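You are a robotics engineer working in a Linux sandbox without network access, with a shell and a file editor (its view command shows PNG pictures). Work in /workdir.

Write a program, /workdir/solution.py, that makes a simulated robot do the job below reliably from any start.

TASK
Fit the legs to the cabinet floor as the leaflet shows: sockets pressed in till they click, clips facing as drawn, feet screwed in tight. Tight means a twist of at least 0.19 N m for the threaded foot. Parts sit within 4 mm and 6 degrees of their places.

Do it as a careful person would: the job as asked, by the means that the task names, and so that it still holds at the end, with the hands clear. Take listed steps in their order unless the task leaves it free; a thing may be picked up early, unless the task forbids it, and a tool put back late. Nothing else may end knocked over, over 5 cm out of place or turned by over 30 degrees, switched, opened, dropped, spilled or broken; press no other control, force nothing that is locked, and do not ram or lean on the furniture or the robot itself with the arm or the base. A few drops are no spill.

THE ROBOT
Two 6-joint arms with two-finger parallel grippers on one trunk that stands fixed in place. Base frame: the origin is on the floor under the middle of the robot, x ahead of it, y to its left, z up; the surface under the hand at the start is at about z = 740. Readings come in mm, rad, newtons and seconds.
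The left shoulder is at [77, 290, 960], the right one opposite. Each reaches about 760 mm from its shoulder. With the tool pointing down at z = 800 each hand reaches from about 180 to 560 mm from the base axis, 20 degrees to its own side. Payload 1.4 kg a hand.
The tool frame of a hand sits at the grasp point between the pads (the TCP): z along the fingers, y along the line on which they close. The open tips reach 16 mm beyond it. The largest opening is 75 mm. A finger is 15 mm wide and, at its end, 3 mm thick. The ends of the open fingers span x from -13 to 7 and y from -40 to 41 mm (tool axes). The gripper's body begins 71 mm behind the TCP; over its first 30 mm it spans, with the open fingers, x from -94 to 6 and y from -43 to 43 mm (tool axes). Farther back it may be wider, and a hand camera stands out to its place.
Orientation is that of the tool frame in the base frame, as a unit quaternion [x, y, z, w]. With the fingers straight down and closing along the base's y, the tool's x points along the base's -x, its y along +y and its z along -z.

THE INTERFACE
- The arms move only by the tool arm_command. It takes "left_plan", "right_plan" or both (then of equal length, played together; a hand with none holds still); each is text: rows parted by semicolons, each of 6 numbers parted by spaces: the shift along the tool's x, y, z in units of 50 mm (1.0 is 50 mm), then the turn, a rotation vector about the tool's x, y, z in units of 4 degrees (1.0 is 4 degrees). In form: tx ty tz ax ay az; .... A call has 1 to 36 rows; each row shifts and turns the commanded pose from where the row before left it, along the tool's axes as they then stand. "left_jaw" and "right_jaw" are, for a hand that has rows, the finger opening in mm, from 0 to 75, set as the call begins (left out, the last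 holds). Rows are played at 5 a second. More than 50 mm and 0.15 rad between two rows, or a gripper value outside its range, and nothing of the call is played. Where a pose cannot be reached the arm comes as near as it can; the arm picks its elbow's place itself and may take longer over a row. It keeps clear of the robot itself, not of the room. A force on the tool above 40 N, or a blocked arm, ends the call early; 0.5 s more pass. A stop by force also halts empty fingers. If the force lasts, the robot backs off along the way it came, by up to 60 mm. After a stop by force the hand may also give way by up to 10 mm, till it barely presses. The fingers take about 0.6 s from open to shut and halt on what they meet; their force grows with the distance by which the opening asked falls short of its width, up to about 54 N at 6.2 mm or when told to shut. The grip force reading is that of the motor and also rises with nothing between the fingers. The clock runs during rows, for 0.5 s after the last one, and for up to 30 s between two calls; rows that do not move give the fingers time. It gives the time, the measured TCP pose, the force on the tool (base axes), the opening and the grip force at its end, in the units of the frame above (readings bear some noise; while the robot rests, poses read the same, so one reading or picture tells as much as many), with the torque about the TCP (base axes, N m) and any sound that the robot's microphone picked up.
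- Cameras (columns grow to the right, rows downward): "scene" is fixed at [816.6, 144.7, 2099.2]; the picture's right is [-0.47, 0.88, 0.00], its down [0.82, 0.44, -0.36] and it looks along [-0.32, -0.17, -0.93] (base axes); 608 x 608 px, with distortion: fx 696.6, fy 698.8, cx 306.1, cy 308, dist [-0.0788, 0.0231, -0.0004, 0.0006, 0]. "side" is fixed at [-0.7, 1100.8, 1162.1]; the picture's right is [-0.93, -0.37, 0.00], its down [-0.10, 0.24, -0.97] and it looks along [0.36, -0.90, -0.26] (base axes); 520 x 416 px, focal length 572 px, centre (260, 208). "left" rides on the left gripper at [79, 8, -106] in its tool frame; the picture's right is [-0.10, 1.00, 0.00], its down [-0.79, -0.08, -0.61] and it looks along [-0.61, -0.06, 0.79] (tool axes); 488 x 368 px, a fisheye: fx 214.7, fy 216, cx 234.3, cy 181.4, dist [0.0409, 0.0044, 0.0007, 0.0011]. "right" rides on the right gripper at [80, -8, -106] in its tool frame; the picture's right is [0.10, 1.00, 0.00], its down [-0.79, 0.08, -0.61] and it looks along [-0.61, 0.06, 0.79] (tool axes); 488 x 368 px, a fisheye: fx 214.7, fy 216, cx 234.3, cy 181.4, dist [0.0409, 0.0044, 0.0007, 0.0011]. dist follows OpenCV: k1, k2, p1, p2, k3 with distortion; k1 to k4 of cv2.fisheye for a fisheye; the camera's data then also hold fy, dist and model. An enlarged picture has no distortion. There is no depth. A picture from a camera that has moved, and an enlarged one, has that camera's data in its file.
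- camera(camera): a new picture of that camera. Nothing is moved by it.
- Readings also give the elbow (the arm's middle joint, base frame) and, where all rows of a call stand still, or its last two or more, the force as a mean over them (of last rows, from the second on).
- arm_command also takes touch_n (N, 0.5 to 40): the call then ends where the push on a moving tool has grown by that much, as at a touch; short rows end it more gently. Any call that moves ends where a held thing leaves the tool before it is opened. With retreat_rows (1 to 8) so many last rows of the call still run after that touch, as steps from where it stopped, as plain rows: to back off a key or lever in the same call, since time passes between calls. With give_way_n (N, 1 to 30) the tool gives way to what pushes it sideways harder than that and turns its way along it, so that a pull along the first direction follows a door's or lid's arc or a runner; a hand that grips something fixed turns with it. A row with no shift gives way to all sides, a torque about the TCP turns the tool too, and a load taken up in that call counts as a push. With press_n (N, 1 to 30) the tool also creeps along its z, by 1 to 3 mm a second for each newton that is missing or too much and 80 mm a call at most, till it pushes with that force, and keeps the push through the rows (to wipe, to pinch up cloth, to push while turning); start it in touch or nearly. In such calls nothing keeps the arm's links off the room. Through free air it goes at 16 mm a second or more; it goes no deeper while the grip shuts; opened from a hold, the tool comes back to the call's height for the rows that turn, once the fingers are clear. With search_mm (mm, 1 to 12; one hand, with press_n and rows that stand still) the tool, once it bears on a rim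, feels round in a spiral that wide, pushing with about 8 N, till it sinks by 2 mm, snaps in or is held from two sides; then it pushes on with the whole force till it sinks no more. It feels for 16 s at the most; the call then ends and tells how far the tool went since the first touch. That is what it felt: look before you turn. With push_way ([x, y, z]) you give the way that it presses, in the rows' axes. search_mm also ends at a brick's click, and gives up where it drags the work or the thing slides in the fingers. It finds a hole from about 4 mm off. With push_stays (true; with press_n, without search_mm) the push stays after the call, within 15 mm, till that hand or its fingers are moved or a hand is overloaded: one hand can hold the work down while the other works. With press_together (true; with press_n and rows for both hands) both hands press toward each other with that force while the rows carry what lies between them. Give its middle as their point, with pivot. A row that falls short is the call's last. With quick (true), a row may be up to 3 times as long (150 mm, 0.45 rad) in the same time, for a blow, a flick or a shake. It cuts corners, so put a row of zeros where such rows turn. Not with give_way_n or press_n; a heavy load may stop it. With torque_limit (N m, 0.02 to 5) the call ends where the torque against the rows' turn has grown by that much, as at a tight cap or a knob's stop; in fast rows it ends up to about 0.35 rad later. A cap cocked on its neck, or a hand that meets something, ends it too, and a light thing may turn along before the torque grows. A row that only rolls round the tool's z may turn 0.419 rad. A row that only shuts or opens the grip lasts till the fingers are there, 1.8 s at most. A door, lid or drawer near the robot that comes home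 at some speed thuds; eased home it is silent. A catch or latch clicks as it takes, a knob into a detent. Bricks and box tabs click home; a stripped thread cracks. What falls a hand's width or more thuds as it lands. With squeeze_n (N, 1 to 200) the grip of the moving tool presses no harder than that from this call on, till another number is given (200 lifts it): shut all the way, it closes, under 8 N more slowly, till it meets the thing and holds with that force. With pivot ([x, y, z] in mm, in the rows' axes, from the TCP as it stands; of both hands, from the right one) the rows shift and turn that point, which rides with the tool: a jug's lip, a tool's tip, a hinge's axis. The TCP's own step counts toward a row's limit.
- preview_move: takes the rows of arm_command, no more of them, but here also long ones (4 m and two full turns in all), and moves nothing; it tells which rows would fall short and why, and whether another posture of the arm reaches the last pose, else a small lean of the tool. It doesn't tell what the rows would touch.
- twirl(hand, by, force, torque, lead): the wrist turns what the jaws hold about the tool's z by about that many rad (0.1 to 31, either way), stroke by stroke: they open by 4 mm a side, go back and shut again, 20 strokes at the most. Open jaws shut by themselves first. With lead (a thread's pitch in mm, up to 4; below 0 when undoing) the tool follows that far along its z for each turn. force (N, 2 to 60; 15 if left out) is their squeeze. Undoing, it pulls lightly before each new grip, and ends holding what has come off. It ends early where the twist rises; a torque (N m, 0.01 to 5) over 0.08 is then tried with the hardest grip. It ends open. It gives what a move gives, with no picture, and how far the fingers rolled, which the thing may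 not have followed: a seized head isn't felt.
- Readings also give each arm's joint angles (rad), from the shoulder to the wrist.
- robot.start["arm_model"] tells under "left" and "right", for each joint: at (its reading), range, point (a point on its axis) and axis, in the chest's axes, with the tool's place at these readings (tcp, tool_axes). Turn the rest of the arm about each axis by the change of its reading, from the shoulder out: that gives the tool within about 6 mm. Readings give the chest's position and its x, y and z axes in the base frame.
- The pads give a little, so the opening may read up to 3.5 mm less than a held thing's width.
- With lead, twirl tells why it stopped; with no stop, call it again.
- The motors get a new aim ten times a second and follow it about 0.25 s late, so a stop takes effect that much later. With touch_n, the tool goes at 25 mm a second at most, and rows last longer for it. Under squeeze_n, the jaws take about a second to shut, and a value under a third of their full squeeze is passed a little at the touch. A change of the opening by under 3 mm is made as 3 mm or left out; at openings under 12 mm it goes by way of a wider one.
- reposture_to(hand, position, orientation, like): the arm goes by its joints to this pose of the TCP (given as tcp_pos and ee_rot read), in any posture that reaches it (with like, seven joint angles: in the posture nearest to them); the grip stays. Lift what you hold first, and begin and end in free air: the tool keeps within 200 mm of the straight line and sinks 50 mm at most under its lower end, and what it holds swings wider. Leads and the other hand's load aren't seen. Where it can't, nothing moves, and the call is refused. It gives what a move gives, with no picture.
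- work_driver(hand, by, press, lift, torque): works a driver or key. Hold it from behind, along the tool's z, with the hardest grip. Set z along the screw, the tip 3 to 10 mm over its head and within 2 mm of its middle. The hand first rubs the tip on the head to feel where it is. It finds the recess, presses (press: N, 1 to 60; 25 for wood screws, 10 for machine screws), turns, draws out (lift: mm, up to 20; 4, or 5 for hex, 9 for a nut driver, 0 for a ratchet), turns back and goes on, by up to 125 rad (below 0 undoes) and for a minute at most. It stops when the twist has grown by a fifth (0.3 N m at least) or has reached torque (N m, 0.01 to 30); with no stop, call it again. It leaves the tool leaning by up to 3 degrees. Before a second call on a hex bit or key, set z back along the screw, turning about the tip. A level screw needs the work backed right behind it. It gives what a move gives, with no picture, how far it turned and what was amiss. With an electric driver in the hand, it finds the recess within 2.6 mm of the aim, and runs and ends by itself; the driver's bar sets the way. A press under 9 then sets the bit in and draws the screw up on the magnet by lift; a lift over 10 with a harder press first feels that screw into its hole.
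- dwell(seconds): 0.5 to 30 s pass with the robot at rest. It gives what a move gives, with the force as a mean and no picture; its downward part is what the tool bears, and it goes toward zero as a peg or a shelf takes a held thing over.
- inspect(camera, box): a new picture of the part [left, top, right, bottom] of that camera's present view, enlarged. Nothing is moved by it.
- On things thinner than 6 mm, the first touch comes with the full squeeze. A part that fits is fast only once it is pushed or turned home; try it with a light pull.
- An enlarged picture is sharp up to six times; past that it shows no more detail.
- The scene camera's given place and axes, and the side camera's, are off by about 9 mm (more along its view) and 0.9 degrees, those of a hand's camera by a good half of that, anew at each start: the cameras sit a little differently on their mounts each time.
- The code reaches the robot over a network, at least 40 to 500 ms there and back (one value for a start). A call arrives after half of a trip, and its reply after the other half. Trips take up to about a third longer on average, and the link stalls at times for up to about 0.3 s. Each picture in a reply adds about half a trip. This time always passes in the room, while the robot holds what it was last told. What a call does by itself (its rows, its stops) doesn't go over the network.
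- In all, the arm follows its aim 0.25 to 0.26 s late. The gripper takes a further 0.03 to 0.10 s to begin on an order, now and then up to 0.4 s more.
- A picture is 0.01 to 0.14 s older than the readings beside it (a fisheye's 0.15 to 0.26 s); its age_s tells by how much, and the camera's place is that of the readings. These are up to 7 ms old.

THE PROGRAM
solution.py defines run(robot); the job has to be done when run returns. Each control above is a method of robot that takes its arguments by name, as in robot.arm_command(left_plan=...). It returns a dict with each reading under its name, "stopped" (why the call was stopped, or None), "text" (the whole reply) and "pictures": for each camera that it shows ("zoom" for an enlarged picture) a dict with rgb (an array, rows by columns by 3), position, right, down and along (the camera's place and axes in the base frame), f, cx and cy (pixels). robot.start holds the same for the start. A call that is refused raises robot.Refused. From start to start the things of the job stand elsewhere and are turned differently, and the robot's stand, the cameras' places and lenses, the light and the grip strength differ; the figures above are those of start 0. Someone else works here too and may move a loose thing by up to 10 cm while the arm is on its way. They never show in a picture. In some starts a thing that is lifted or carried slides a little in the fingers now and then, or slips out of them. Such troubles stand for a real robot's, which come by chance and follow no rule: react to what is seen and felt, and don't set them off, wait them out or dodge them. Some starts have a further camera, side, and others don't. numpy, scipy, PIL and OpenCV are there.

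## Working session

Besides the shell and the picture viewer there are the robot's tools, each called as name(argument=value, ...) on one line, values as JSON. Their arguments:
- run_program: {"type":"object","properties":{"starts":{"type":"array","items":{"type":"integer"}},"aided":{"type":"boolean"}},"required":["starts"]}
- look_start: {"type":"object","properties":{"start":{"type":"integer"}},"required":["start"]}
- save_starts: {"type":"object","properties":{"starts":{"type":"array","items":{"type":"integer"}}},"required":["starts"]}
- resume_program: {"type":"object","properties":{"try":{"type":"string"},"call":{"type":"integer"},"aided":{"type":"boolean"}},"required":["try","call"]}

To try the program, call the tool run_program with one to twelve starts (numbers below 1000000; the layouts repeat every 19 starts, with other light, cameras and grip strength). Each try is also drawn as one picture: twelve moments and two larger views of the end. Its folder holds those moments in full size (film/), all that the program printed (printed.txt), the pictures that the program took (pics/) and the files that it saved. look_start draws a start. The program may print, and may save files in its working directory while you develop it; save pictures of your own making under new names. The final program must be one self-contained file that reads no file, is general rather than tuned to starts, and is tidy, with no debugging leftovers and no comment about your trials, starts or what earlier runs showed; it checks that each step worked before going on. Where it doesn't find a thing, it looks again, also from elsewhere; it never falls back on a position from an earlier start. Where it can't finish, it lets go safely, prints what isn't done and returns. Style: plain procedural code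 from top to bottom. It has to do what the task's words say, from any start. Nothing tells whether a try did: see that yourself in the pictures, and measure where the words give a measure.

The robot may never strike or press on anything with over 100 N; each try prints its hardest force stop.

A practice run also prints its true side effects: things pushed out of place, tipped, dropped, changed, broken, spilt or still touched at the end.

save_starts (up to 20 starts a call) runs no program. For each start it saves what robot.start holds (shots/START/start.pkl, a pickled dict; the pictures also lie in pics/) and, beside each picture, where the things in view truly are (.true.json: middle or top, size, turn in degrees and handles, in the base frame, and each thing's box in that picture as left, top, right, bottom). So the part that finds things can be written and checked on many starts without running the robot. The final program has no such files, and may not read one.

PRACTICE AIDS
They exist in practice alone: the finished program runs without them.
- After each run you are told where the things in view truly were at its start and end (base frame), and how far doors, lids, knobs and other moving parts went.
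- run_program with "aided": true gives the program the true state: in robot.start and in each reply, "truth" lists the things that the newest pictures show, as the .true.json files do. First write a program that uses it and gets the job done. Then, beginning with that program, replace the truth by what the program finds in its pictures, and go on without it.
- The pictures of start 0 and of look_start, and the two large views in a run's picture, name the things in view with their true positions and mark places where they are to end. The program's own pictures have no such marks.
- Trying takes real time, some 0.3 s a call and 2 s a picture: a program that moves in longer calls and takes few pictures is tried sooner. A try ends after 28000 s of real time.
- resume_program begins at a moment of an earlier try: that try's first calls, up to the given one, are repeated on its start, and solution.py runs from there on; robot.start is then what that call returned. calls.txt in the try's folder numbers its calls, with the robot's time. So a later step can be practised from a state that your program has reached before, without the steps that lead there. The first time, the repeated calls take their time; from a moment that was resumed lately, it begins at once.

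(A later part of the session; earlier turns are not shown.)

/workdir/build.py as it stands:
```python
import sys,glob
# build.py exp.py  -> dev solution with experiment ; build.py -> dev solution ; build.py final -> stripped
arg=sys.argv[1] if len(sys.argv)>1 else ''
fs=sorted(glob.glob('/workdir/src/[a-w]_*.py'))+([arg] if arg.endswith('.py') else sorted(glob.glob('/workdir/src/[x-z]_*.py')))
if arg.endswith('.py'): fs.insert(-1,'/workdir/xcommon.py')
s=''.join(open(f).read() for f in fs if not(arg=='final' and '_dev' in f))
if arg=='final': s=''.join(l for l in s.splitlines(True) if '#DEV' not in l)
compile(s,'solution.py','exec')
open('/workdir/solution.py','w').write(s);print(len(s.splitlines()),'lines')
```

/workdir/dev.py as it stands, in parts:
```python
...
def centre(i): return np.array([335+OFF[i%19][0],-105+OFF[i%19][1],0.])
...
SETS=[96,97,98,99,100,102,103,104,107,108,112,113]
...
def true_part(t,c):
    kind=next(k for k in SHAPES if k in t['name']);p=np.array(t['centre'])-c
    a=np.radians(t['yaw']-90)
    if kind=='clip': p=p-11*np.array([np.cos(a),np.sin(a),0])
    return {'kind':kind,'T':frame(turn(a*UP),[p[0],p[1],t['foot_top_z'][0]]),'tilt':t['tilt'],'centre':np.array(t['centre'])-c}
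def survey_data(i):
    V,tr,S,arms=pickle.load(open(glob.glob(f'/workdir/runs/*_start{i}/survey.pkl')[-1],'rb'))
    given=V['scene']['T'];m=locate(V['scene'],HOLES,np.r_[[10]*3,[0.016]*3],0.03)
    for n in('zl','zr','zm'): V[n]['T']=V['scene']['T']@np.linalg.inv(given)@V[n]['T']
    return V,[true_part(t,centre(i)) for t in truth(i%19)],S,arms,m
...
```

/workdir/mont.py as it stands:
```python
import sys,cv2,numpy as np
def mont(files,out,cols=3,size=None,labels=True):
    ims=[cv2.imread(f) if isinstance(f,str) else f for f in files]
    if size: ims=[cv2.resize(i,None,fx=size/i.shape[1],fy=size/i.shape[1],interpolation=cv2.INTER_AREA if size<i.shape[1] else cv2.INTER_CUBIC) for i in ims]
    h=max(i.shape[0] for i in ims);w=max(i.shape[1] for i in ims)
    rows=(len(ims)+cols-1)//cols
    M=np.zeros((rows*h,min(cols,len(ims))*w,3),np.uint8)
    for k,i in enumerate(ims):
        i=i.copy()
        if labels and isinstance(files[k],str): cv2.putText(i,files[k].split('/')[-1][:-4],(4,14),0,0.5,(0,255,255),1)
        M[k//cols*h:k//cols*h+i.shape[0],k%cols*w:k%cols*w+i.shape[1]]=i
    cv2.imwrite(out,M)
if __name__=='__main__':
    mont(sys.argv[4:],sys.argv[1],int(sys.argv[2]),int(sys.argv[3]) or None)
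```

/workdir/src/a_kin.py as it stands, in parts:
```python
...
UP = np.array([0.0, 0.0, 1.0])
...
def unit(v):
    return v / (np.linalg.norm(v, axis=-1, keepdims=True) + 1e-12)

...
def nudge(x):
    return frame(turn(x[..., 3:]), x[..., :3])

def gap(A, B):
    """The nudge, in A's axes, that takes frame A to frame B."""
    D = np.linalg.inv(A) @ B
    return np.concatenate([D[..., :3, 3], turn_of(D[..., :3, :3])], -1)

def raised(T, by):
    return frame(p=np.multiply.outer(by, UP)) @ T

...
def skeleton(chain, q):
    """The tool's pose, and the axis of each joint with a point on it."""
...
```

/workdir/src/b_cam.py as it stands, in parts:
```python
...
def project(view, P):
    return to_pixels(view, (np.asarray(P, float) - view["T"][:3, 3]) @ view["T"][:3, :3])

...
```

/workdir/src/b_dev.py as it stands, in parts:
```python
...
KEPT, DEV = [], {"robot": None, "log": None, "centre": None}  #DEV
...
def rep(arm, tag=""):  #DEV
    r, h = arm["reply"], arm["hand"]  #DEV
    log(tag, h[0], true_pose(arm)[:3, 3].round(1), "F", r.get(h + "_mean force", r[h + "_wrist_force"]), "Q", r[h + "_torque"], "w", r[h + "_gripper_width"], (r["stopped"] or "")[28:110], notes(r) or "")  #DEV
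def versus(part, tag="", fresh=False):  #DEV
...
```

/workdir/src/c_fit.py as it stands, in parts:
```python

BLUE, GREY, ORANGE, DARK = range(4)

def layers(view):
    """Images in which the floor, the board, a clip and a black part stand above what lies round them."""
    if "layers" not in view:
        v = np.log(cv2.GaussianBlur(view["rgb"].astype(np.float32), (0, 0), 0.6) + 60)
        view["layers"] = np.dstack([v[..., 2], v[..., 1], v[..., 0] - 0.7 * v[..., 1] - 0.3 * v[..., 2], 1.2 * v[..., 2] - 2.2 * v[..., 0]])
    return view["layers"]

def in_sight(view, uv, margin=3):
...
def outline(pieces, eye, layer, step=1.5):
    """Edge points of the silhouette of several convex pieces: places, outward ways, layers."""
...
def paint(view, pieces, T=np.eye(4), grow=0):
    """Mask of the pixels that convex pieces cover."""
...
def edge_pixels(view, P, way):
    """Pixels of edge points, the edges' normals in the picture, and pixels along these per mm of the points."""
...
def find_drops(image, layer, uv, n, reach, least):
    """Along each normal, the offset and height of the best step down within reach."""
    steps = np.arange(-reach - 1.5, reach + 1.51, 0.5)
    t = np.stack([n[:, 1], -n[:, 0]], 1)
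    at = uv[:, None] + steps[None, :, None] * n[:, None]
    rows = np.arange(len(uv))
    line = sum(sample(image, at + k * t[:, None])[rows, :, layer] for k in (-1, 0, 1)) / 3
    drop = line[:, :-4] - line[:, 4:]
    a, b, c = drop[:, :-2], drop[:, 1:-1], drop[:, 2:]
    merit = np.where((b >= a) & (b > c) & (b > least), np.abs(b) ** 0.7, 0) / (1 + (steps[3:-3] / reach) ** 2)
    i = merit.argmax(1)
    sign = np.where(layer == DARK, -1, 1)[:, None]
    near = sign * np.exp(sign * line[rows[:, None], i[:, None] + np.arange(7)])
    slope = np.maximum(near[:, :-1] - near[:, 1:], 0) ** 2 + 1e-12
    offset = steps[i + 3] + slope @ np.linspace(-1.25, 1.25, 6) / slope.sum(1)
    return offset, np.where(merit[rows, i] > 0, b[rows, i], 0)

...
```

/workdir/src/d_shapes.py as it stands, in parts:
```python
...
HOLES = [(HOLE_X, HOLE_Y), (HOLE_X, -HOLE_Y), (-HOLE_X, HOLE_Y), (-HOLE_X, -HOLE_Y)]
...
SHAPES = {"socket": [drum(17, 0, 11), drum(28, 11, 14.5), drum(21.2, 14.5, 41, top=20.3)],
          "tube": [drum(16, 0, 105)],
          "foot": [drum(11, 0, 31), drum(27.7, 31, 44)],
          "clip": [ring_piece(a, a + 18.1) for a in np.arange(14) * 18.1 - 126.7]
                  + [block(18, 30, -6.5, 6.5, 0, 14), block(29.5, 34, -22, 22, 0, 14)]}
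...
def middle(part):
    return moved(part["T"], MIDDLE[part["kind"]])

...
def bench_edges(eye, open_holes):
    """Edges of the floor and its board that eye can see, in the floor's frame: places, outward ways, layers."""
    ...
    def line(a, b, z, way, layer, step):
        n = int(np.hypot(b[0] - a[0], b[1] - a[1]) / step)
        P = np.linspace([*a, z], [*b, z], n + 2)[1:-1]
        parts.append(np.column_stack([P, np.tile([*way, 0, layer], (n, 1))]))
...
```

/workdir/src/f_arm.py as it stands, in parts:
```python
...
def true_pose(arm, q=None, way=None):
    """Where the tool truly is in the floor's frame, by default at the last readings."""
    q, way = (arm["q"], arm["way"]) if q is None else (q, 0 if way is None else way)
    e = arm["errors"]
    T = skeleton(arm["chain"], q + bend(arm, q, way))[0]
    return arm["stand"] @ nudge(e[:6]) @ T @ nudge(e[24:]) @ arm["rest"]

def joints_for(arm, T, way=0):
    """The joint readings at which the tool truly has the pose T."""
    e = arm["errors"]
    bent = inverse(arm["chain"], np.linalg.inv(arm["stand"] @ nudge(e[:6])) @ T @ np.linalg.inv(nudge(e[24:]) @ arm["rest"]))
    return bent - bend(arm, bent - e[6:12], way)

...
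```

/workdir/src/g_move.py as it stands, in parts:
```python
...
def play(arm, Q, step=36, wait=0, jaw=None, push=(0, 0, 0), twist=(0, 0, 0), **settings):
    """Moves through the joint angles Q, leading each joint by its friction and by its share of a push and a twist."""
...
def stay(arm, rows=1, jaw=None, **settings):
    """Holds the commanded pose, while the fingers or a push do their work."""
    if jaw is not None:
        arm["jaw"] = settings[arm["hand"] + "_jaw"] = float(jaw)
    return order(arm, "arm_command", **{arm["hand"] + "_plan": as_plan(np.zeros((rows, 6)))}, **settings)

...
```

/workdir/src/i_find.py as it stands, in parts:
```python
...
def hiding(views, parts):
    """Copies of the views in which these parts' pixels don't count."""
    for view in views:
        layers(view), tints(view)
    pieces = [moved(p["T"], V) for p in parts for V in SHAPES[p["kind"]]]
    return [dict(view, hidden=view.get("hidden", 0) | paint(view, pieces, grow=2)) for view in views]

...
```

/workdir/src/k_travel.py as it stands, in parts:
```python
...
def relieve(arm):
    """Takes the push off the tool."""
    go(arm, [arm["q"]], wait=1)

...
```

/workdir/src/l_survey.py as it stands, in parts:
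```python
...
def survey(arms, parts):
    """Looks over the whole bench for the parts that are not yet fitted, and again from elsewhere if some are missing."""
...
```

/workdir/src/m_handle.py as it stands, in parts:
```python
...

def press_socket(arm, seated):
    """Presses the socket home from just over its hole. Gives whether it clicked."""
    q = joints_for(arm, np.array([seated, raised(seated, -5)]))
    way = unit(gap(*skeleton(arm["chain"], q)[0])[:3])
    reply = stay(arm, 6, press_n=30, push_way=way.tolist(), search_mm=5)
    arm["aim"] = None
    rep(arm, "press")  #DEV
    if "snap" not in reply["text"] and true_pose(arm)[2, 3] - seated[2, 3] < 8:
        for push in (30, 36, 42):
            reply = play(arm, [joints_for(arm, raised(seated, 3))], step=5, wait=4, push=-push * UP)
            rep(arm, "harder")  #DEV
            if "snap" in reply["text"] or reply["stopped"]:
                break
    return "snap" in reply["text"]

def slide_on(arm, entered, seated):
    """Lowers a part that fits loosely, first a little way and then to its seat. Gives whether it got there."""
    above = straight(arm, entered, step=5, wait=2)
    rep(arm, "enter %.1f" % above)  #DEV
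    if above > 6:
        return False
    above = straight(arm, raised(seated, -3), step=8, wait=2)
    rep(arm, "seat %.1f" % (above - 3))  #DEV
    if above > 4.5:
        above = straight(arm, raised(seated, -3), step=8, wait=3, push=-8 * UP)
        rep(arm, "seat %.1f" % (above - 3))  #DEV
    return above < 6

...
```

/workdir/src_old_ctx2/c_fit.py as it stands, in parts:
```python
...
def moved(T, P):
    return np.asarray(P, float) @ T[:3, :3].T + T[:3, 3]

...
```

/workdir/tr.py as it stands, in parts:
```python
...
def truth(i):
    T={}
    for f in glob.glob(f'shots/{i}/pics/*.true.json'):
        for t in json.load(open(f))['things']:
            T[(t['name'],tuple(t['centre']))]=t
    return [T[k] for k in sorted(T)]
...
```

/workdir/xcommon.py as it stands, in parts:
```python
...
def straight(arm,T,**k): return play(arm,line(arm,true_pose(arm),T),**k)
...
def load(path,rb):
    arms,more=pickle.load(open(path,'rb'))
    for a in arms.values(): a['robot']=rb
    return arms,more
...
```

View /workdir/v/m.png

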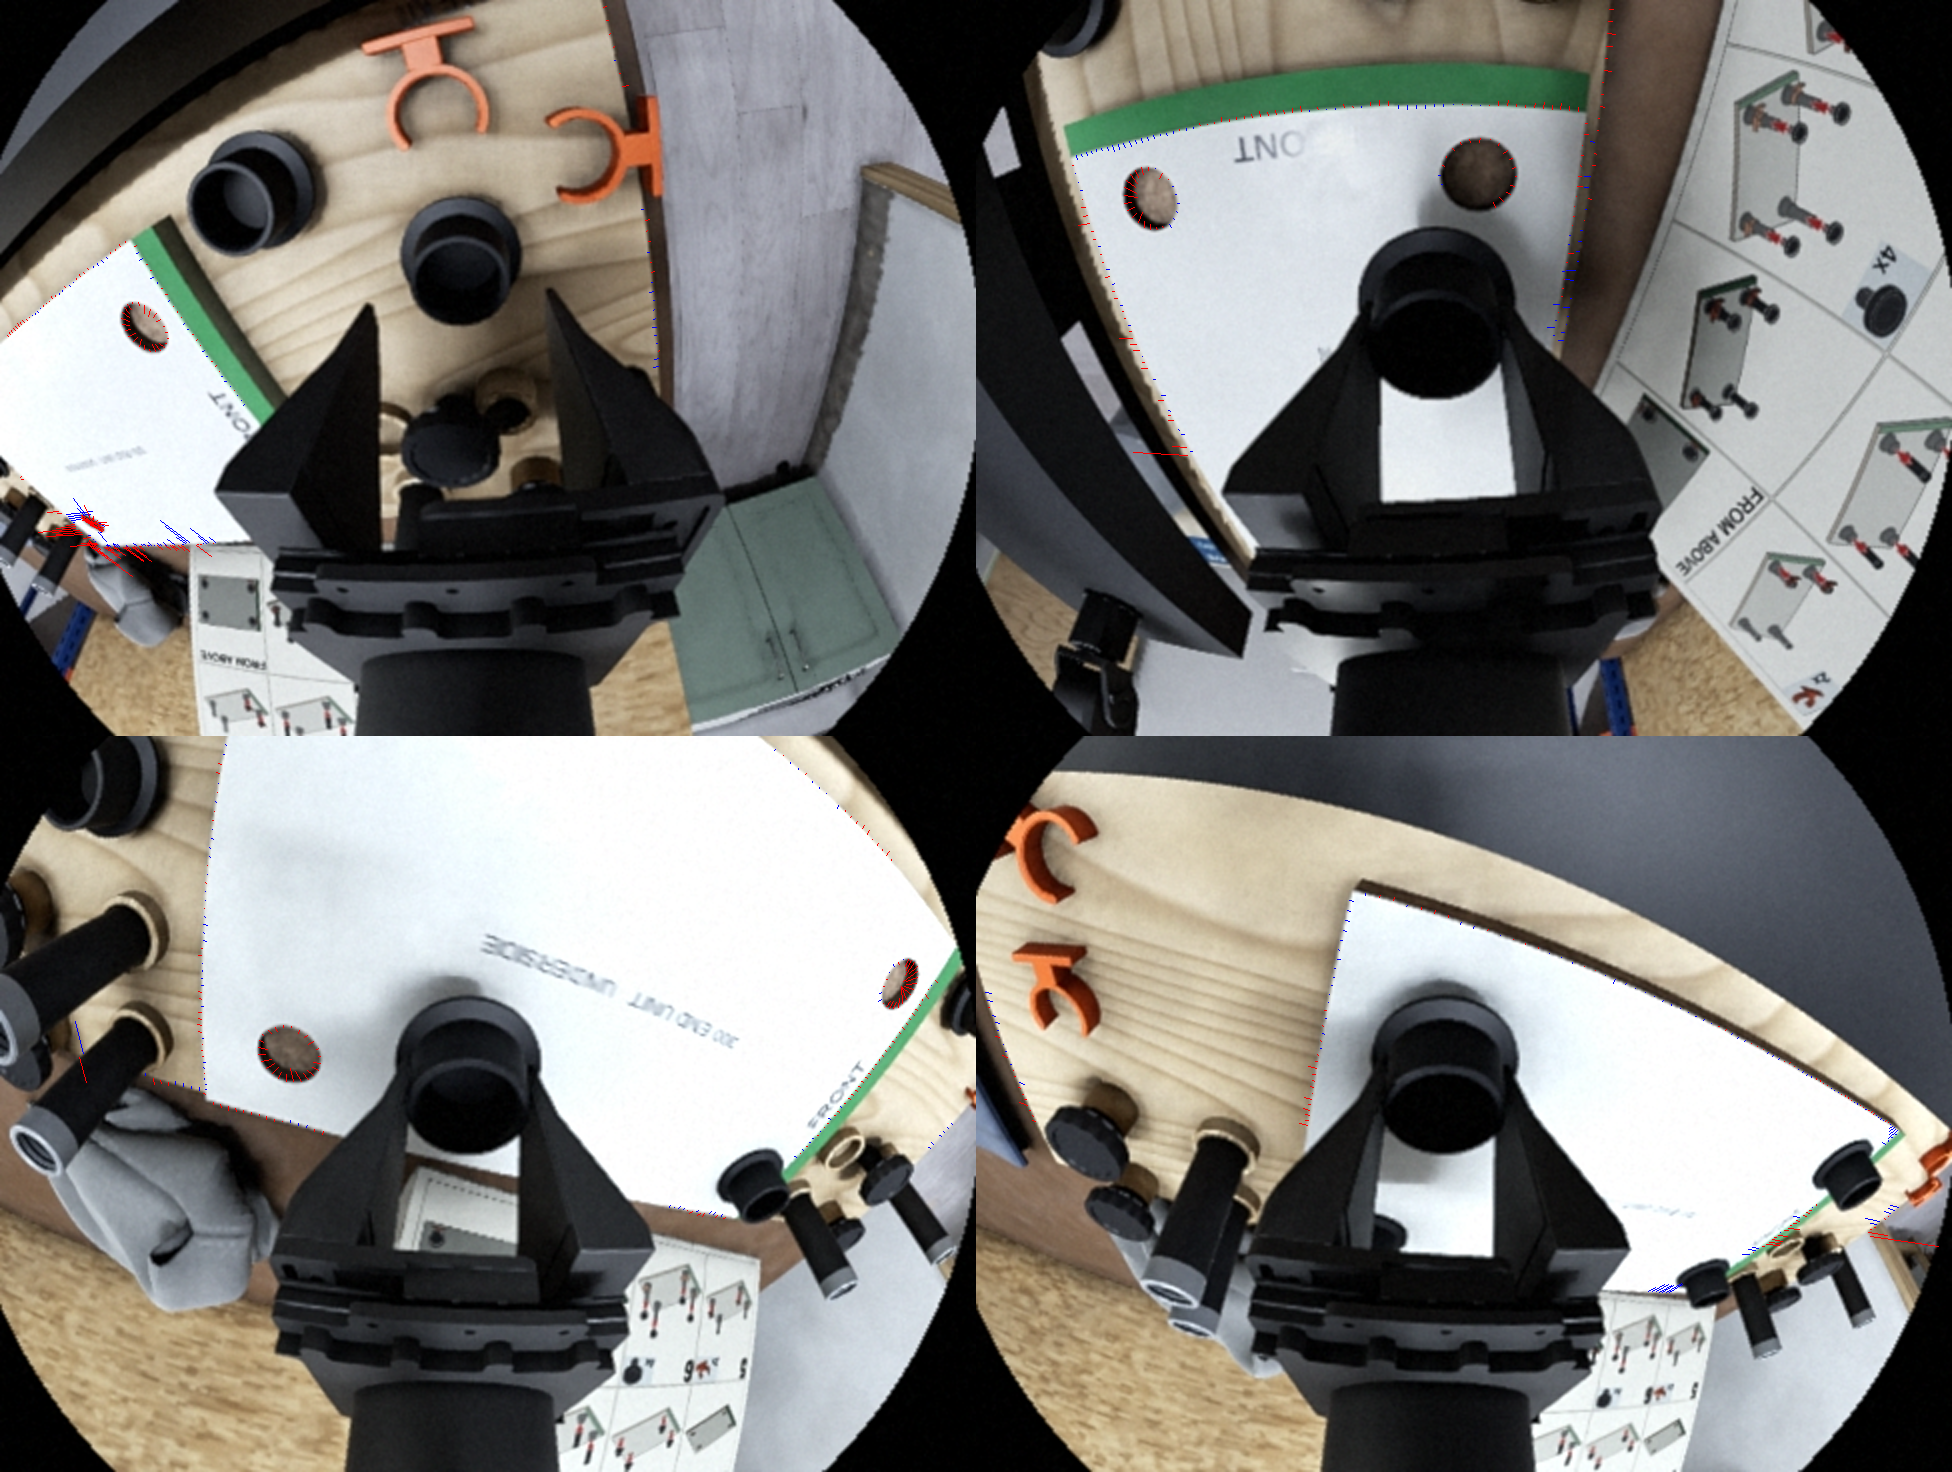

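```bash
cd /workdir && python3 - <<'E'
p='src/c_fit.py';s=open(p).read()
s=s.replace("near = sign * np.exp(sign * line[","near = sign * np.exp(GAMMA * sign * line[").replace("BLUE, GREY, ORANGE, DARK = range(4)\n","BLUE, GREY, ORANGE, DARK = range(4)\nGAMMA = 1.0\n")
open(p,'w').write(s)
E
cat > an24.py <<'E'
from dev import *
import dev
def holebias(v,parts):
    T0=v['T'].copy()
    v=dict(v);v['hidden']=v['hidden']|paint(v,[moved(p['T'],np.vstack(SHAPES[p['kind']])) for p in parts],grow=4)
    P,way,layer=bench_edges(T0[:3,3],HOLES)
    uv,nn,G=edge_pixels(v,P,way);ok=in_sight(v,uv)&(np.linalg.norm(P-T0[:3,3],axis=1)<400)
    off,h=find_drops(layers(v),layer[ok],uv[ok],nn[ok],3,0.06);good=h>0.1
    Pk,uvk,nk,lk=P[ok][good],(uv[ok]+off[:,None]*nn[ok])[good],nn[ok][good],layer[ok][good]
    hole=np.min([np.hypot(Pk[:,0]-x,Pk[:,1]-y) for x,y in HOLES],0)<20
    res=lambda x:np.sum((uvk-project(dict(v,T=T0@nudge(x[:6])),Pk))*nk,1)-x[6]*hole-x[7]*(~hole)
    s=least_squares(lambda x:np.r_[res(x),0.3*x[7]],np.zeros(8),loss='soft_l1',f_scale=0.3)
    return s.x[6],s.x[7],dict(v,T=T0@nudge(s.x[:6]))
def partbias(v,parts):
    out=[]
    for p in parts:
        if p['kind']!='socket' or p['tilt']>0 or np.linalg.norm(middle(p)-v['T'][:3,3])>330: continue
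        w=hiding([v],[q for q in parts if q is not p])[0]
        P,way,layer=outline([moved(p['T'],V) for V in SHAPES['socket']],v['T'][:3,3],DARK)
        uv,nn,G=edge_pixels(w,P,way);ok=in_sight(w,uv)
        if ok.mean()<0.8: continue
        off,h=find_drops(layers(w),layer[ok],uv[ok],nn[ok],3,0.06)
        A=np.c_[nn[ok],np.ones(ok.sum())];out.append(np.linalg.lstsq(A[h>0.1],off[h>0.1],rcond=None)[0][2])
    return out
for i in SETS:
    V,tr,S,arms=pickle.load(open(glob.glob(f'/workdir/runs/*_start{i}/survey.pkl')[-1],'rb'))
    parts=[true_part(t,centre(i)) for t in truth(i%19)]
    row=[]
    for h in'lr':
      for g in(1,2,3):
        dev.GAMMA=g
        r=[holebias(V[h+k],parts) for k in'012']
        pb=sum([partbias(V[h+k],parts) for k in'01234'],[])
        row.append('%5.2f %5.2f %5.2f'%(np.mean([x[0] for x in r]),np.mean([x[1] for x in r]),np.mean(pb) if pb else 9))
    print(i,' | '.join(row))
E
python3 an24.py 2>&1 | tail -14
```

```text
96  0.18  0.14 -0.27 | -0.01 -0.01 -0.02 | -0.17 -0.14  0.16 |  0.22  0.29 -0.38 |  0.03  0.14 -0.15 | -0.12  0.00  0.03
97  0.37  0.30 -0.59 |  0.15  0.14 -0.34 | -0.02  0.00 -0.15 |  0.16  0.24 -0.30 | -0.05  0.08 -0.05 | -0.22 -0.06  0.13
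98  0.12  0.17 -0.31 | -0.09  0.01 -0.05 | -0.25 -0.12  0.13 | -0.01  0.42 -0.22 | -0.22  0.28  0.02 | -0.39  0.17  0.19
99  0.32  0.28 -0.43 |  0.12  0.09 -0.18 | -0.05 -0.06  0.00 | -0.04  0.11 -0.03 | -0.23 -0.04  0.21 | -0.38 -0.17  0.38
100 -0.05  0.13  0.23 | -0.24 -0.05  0.41 | -0.39 -0.19  0.56 | -0.02  0.14 -0.05 | -0.22 -0.02  0.20 | -0.38 -0.16  0.37
102  0.17  0.19 -0.15 | -0.06  0.04  0.10 | -0.24 -0.09  0.28 |  0.17  0.20 -0.32 | -0.05  0.02 -0.06 | -0.22 -0.13  0.12
103  0.04 -0.03 -0.07 | -0.19 -0.15  0.16 | -0.36 -0.27  0.33 |  0.00  0.07 -0.11 | -0.21 -0.09  0.12 | -0.37 -0.22  0.29
104  0.17  0.14 -0.22 | -0.04 -0.03  0.03 | -0.21 -0.17  0.21 |  0.37  0.34 -0.66 |  0.17  0.18 -0.40 | -0.00  0.04 -0.22
107  0.04  0.10 -0.17 | -0.16 -0.06  0.08 | -0.32 -0.20  0.26 |  0.04  0.51 -0.30 | -0.15  0.36 -0.05 | -0.32  0.23  0.12
108  0.31  0.19 -0.57 |  0.09  0.06 -0.32 | -0.09 -0.06 -0.14 | -0.03  0.08 -0.18 | -0.22 -0.07  0.04 | -0.38 -0.19  0.21
112  0.12  0.24 -0.23 | -0.09  0.08  0.02 | -0.25 -0.06  0.20 |  0.22  0.35 -0.49 |  0.01  0.20 -0.23 | -0.16  0.08 -0.05
113  0.29  0.31 -0.45 |  0.08  0.15 -0.20 | -0.10  0.01 -0.02 | -0.02  0.13 -0.16 | -0.21 -0.02  0.07 | -0.37 -0.15  0.25
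```

```bash
cd /workdir && python3 - <<'E'
p='src/c_fit.py';s=open(p).read()
s=s.replace("np.exp(GAMMA * sign * line[","np.exp(2 * sign * line[").replace("GAMMA = 1.0\n","")
open(p,'w').write(s)
p='src/m_handle.py';s=open(p).read()
old=s[s.index('def press_socket'):s.index('def slide_on')]
new='''def bear_down(arm, T):
    """Pushes straight down toward T, harder step by step, to just under the arm's force stop. Gives the robot's replies."""
    push, text = 16, ""
    for _ in range(5):
        reply = play(arm, [joints_for(arm, T)], step=8, wait=4, push=-push * UP)
        rep(arm, "push %.0f" % push)  #DEV
        text, force = text + reply["text"], reply[arm["hand"] + "_wrist_force"][2]
        if arm["aim"] is None or force > 34:
            break
        push += min(36 - force, 12)
    return text

def press_socket(arm, seated):
    """Presses the socket home from just over its hole, feeling for the hole if need be. Gives whether it clicked."""
    above = straight(arm, raised(seated, 5), step=4, wait=2)
    rep(arm, "touch %.1f" % (above + 5))  #DEV
    versus(dict(arm["held"], T=true_pose(arm) @ arm["grip"]), "touch", True)  #DEV
    if "snap" in bear_down(arm, raised(seated, 2)):
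        return True
    relieve(arm)
    way = unit(gap(*skeleton(arm["chain"], joints_for(arm, raised(seated, np.array([0, -5]))))[0])[:3])
    reply = stay(arm, 6, press_n=20, push_way=way.tolist(), search_mm=4)
    arm["aim"] = None
    rep(arm, "search")  #DEV
    sunk = true_pose(arm)[2, 3] - seated[2, 3] < above + 3
    return "snap" in reply["text"] + (bear_down(arm, raised(seated, 2)) if sunk else "")

'''
s=s.replace(old,new);open(p,'w').write(s)
E
echo '{"until":8}' > dev.json; python3 build.py
```

```text
1518 lines
```

run_program(starts=[14,6,13], aided=true)

```text
start 14: the program ran to its end; ended at 489 s after 257 calls; force stops 0; side effects: none; picture: runs/026_start14/film.png
truly, at the start (base frame, mm): leg tube middle [392.0, 312.0, 804.0], turned -91.0 degrees; leg tube middle [378.0, -367.0, 804.0], turned -90.0 degrees; leg tube middle [444.0, 157.0, 804.0], turned -90.0 degrees; leg tube middle [444.0, -367.0, 804.0], turned -90.0 degrees; kickboard clip middle [202.0, 256.0, 759.0], turned -96.0 degrees; kickboard clip middle [207.0, -463.0, 759.0], turned -30.0 degrees; kickboard clip middle [250.0, 320.0, 759.0], turned 175.0 degrees; kickboard clip middle [285.0, -466.0, 759.0], turned -84.0 degrees; leg socket middle [215.0, 167.0, 772.0], turned -90.0 degrees; threaded foot middle [374.0, 206.0, 774.0], turned -91.0 degrees; leg socket middle [215.0, -377.0, 772.0], turned -90.0 degrees; threaded foot middle [372.0, -450.0, 774.0], turned -90.0 degrees; leg socket middle [278.0, 244.0, 772.0], turned 80.0 degrees; threaded foot middle [455.0, 240.0, 774.0], turned -90.0 degrees; leg socket middle [300.0, -377.0, 772.0], turned -90.0 degrees; threaded foot middle [455.0, -450.0, 774.0], turned -90.0 degrees
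truly, at the end (base frame, mm): leg tube middle [420.0, 55.0, 827.0], turned -139.0 degrees; leg tube middle [420.0, -265.0, 826.0], turned -64.0 degrees; leg tube middle [250.0, 56.0, 826.0], turned -117.0 degrees; leg tube middle [250.0, -265.0, 826.0], turned -72.0 degrees; kickboard clip middle [202.0, 256.0, 759.0], turned -96.0 degrees; kickboard clip middle [207.0, -463.0, 759.0], turned -30.0 degrees; kickboard clip middle [250.0, 320.0, 759.0], turned 175.0 degrees; kickboard clip middle [285.0, -466.0, 759.0], turned -84.0 degrees; leg socket middle [250.0, 55.0, 779.0], turned -102.0 degrees; threaded foot middle [374.0, 206.0, 774.0], turned -91.0 degrees; leg socket middle [420.0, -265.0, 779.0], turned -55.0 degrees; threaded foot middle [372.0, -450.0, 774.0], turned -90.0 degrees; leg socket middle [420.0, 55.0, 780.0], turned 10.0 degrees; threaded foot middle [455.0, 240.0, 774.0], turned -90.0 degrees; leg socket middle [250.0, -265.0, 779.0], turned 4.0 degrees; threaded foot middle [455.0, -450.0, 774.0], turned -90.0 degrees
stopped early

start 6: the program ran to its end; ended at 679 s after 318 calls; force stops 0; side effects: none; picture: runs/026_start6/film.png
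truly, at the start (base frame, mm): leg tube middle [517.0, 329.0, 804.0], turned -80.0 degrees; leg tube middle [478.0, -367.0, 804.0], turned -90.0 degrees; leg tube middle [463.0, 300.0, 804.0], turned -9.0 degrees; leg tube middle [544.0, -367.0, 804.0], turned -90.0 degrees; kickboard clip middle [302.0, 256.0, 759.0], turned -96.0 degrees; kickboard clip middle [302.0, -465.0, 759.0], turned -92.0 degrees; kickboard clip middle [399.0, 262.0, 759.0], turned -13.0 degrees; kickboard clip middle [385.0, -466.0, 759.0], turned -84.0 degrees; leg socket middle [315.0, 167.0, 772.0], turned -90.0 degrees; threaded foot middle [472.0, 240.0, 774.0], turned -90.0 degrees; leg socket middle [315.0, -377.0, 772.0], turned -90.0 degrees; threaded foot middle [472.0, -450.0, 774.0], turned -90.0 degrees; leg socket middle [400.0, 167.0, 772.0], turned -90.0 degrees; threaded foot middle [555.0, 240.0, 774.0], turned -90.0 degrees; leg socket middle [400.0, -377.0, 772.0], turned -90.0 degrees; threaded foot middle [555.0, -450.0, 774.0], turned -90.0 degrees
truly, at the end (base frame, mm): leg tube middle [350.0, 55.0, 826.0], turned -114.0 degrees; leg tube middle [520.0, -265.0, 827.0], turned -82.0 degrees; leg tube middle [520.0, 55.0, 826.0], turned -42.0 degrees; leg tube middle [350.0, -266.0, 826.0], turned 180.0 degrees; kickboard clip middle [302.0, 256.0, 759.0], turned -96.0 degrees; kickboard clip middle [302.0, -465.0, 759.0], turned -92.0 degrees; kickboard clip middle [399.0, 262.0, 759.0], turned -13.0 degrees; kickboard clip middle [385.0, -466.0, 759.0], turned -84.0 degrees; leg socket middle [521.0, 54.0, 779.0], turned 17.0 degrees; threaded foot middle [472.0, 240.0, 774.0], turned -90.0 degrees; leg socket middle [520.0, -265.0, 780.0], turned -15.0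 degrees; threaded foot middle [472.0, -450.0, 774.0], turned -90.0 degrees; leg socket middle [351.0, 55.0, 779.0], turned -110.0 degrees; threaded foot middle [555.0, 240.0, 774.0], turned -90.0 degrees; leg socket middle [350.0, -265.0, 779.0], turned 4.0 degrees; threaded foot middle [555.0, -450.0, 774.0], turned -90.0 degrees
stopped early

start 13: the program ran to its end; ended at 1198 s after 536 calls; force stops 0; side effects: none; picture: runs/026_start13/film.png
truly, at the start (base frame, mm): leg tube middle [528.0, 157.0, 804.0], turned -90.0 degrees; leg tube middle [537.0, -416.0, 804.0], turned -24.0 degrees; leg tube middle [594.0, 157.0, 804.0], turned -90.0 degrees; leg tube middle [594.0, -367.0, 804.0], turned -90.0 degrees; kickboard clip middle [355.0, 272.0, 759.0], turned 99.0 degrees; kickboard clip middle [352.0, -465.0, 759.0], turned -92.0 degrees; kickboard clip middle [426.0, 310.0, 759.0], turned -141.0 degrees; kickboard clip middle [435.0, -466.0, 759.0], turned -84.0 degrees; leg socket middle [354.0, 180.0, 772.0], turned -1.0 degrees; threaded foot middle [590.0, 312.0, 774.0], turned 173.0 degrees; leg socket middle [365.0, -377.0, 772.0], turned -90.0 degrees; threaded foot middle [524.0, -483.0, 774.0], turned 1.0 degrees; leg socket middle [454.0, 185.0, 772.0], turned -171.0 degrees; threaded foot middle [605.0, 240.0, 774.0], turned -90.0 degrees; leg socket middle [450.0, -377.0, 772.0], turned -90.0 degrees; threaded foot middle [605.0, -450.0, 774.0], turned -90.0 degrees
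truly, at the end (base frame, mm): leg tube middle [571.0, 54.0, 826.0], turned -103.0 degrees; leg tube middle [570.0, -266.0, 827.0], turned -7.0 degrees; leg tube middle [401.0, 55.0, 826.0], turned -115.0 degrees; leg tube middle [400.0, -266.0, 826.0], turned 56.0 degrees; kickboard clip middle [355.0, 272.0, 759.0], turned 99.0 degrees; kickboard clip middle [352.0, -465.0, 759.0], turned -92.0 degrees; kickboard clip middle [426.0, 310.0, 759.0], turned -141.0 degrees; kickboard clip middle [435.0, -467.0, 759.0], turned -84.0 degrees; leg socket middle [401.0, 55.0, 779.0], turned -17.0 degrees; threaded foot middle [590.0, 312.0, 774.0], turned 173.0 degrees; leg socket middle [570.0, -266.0, 780.0], turned 32.0 degrees; threaded foot middle [524.0, -483.0, 774.0], turned 1.0 degrees; leg socket middle [571.0, 54.0, 779.0], turned 175.0 degrees; threaded foot middle [605.0, 240.0, 774.0], turned -90.0 degrees; leg socket middle [400.0, -265.0, 779.0], turned -61.0 degrees; threaded foot middle [605.0, -450.0, 774.0], turned -90.0 degrees
Setback: a tube isn't seen where it was
Setback: a tube isn't seen where it was
Setback: a tube isn't seen where it was
stopped early
```

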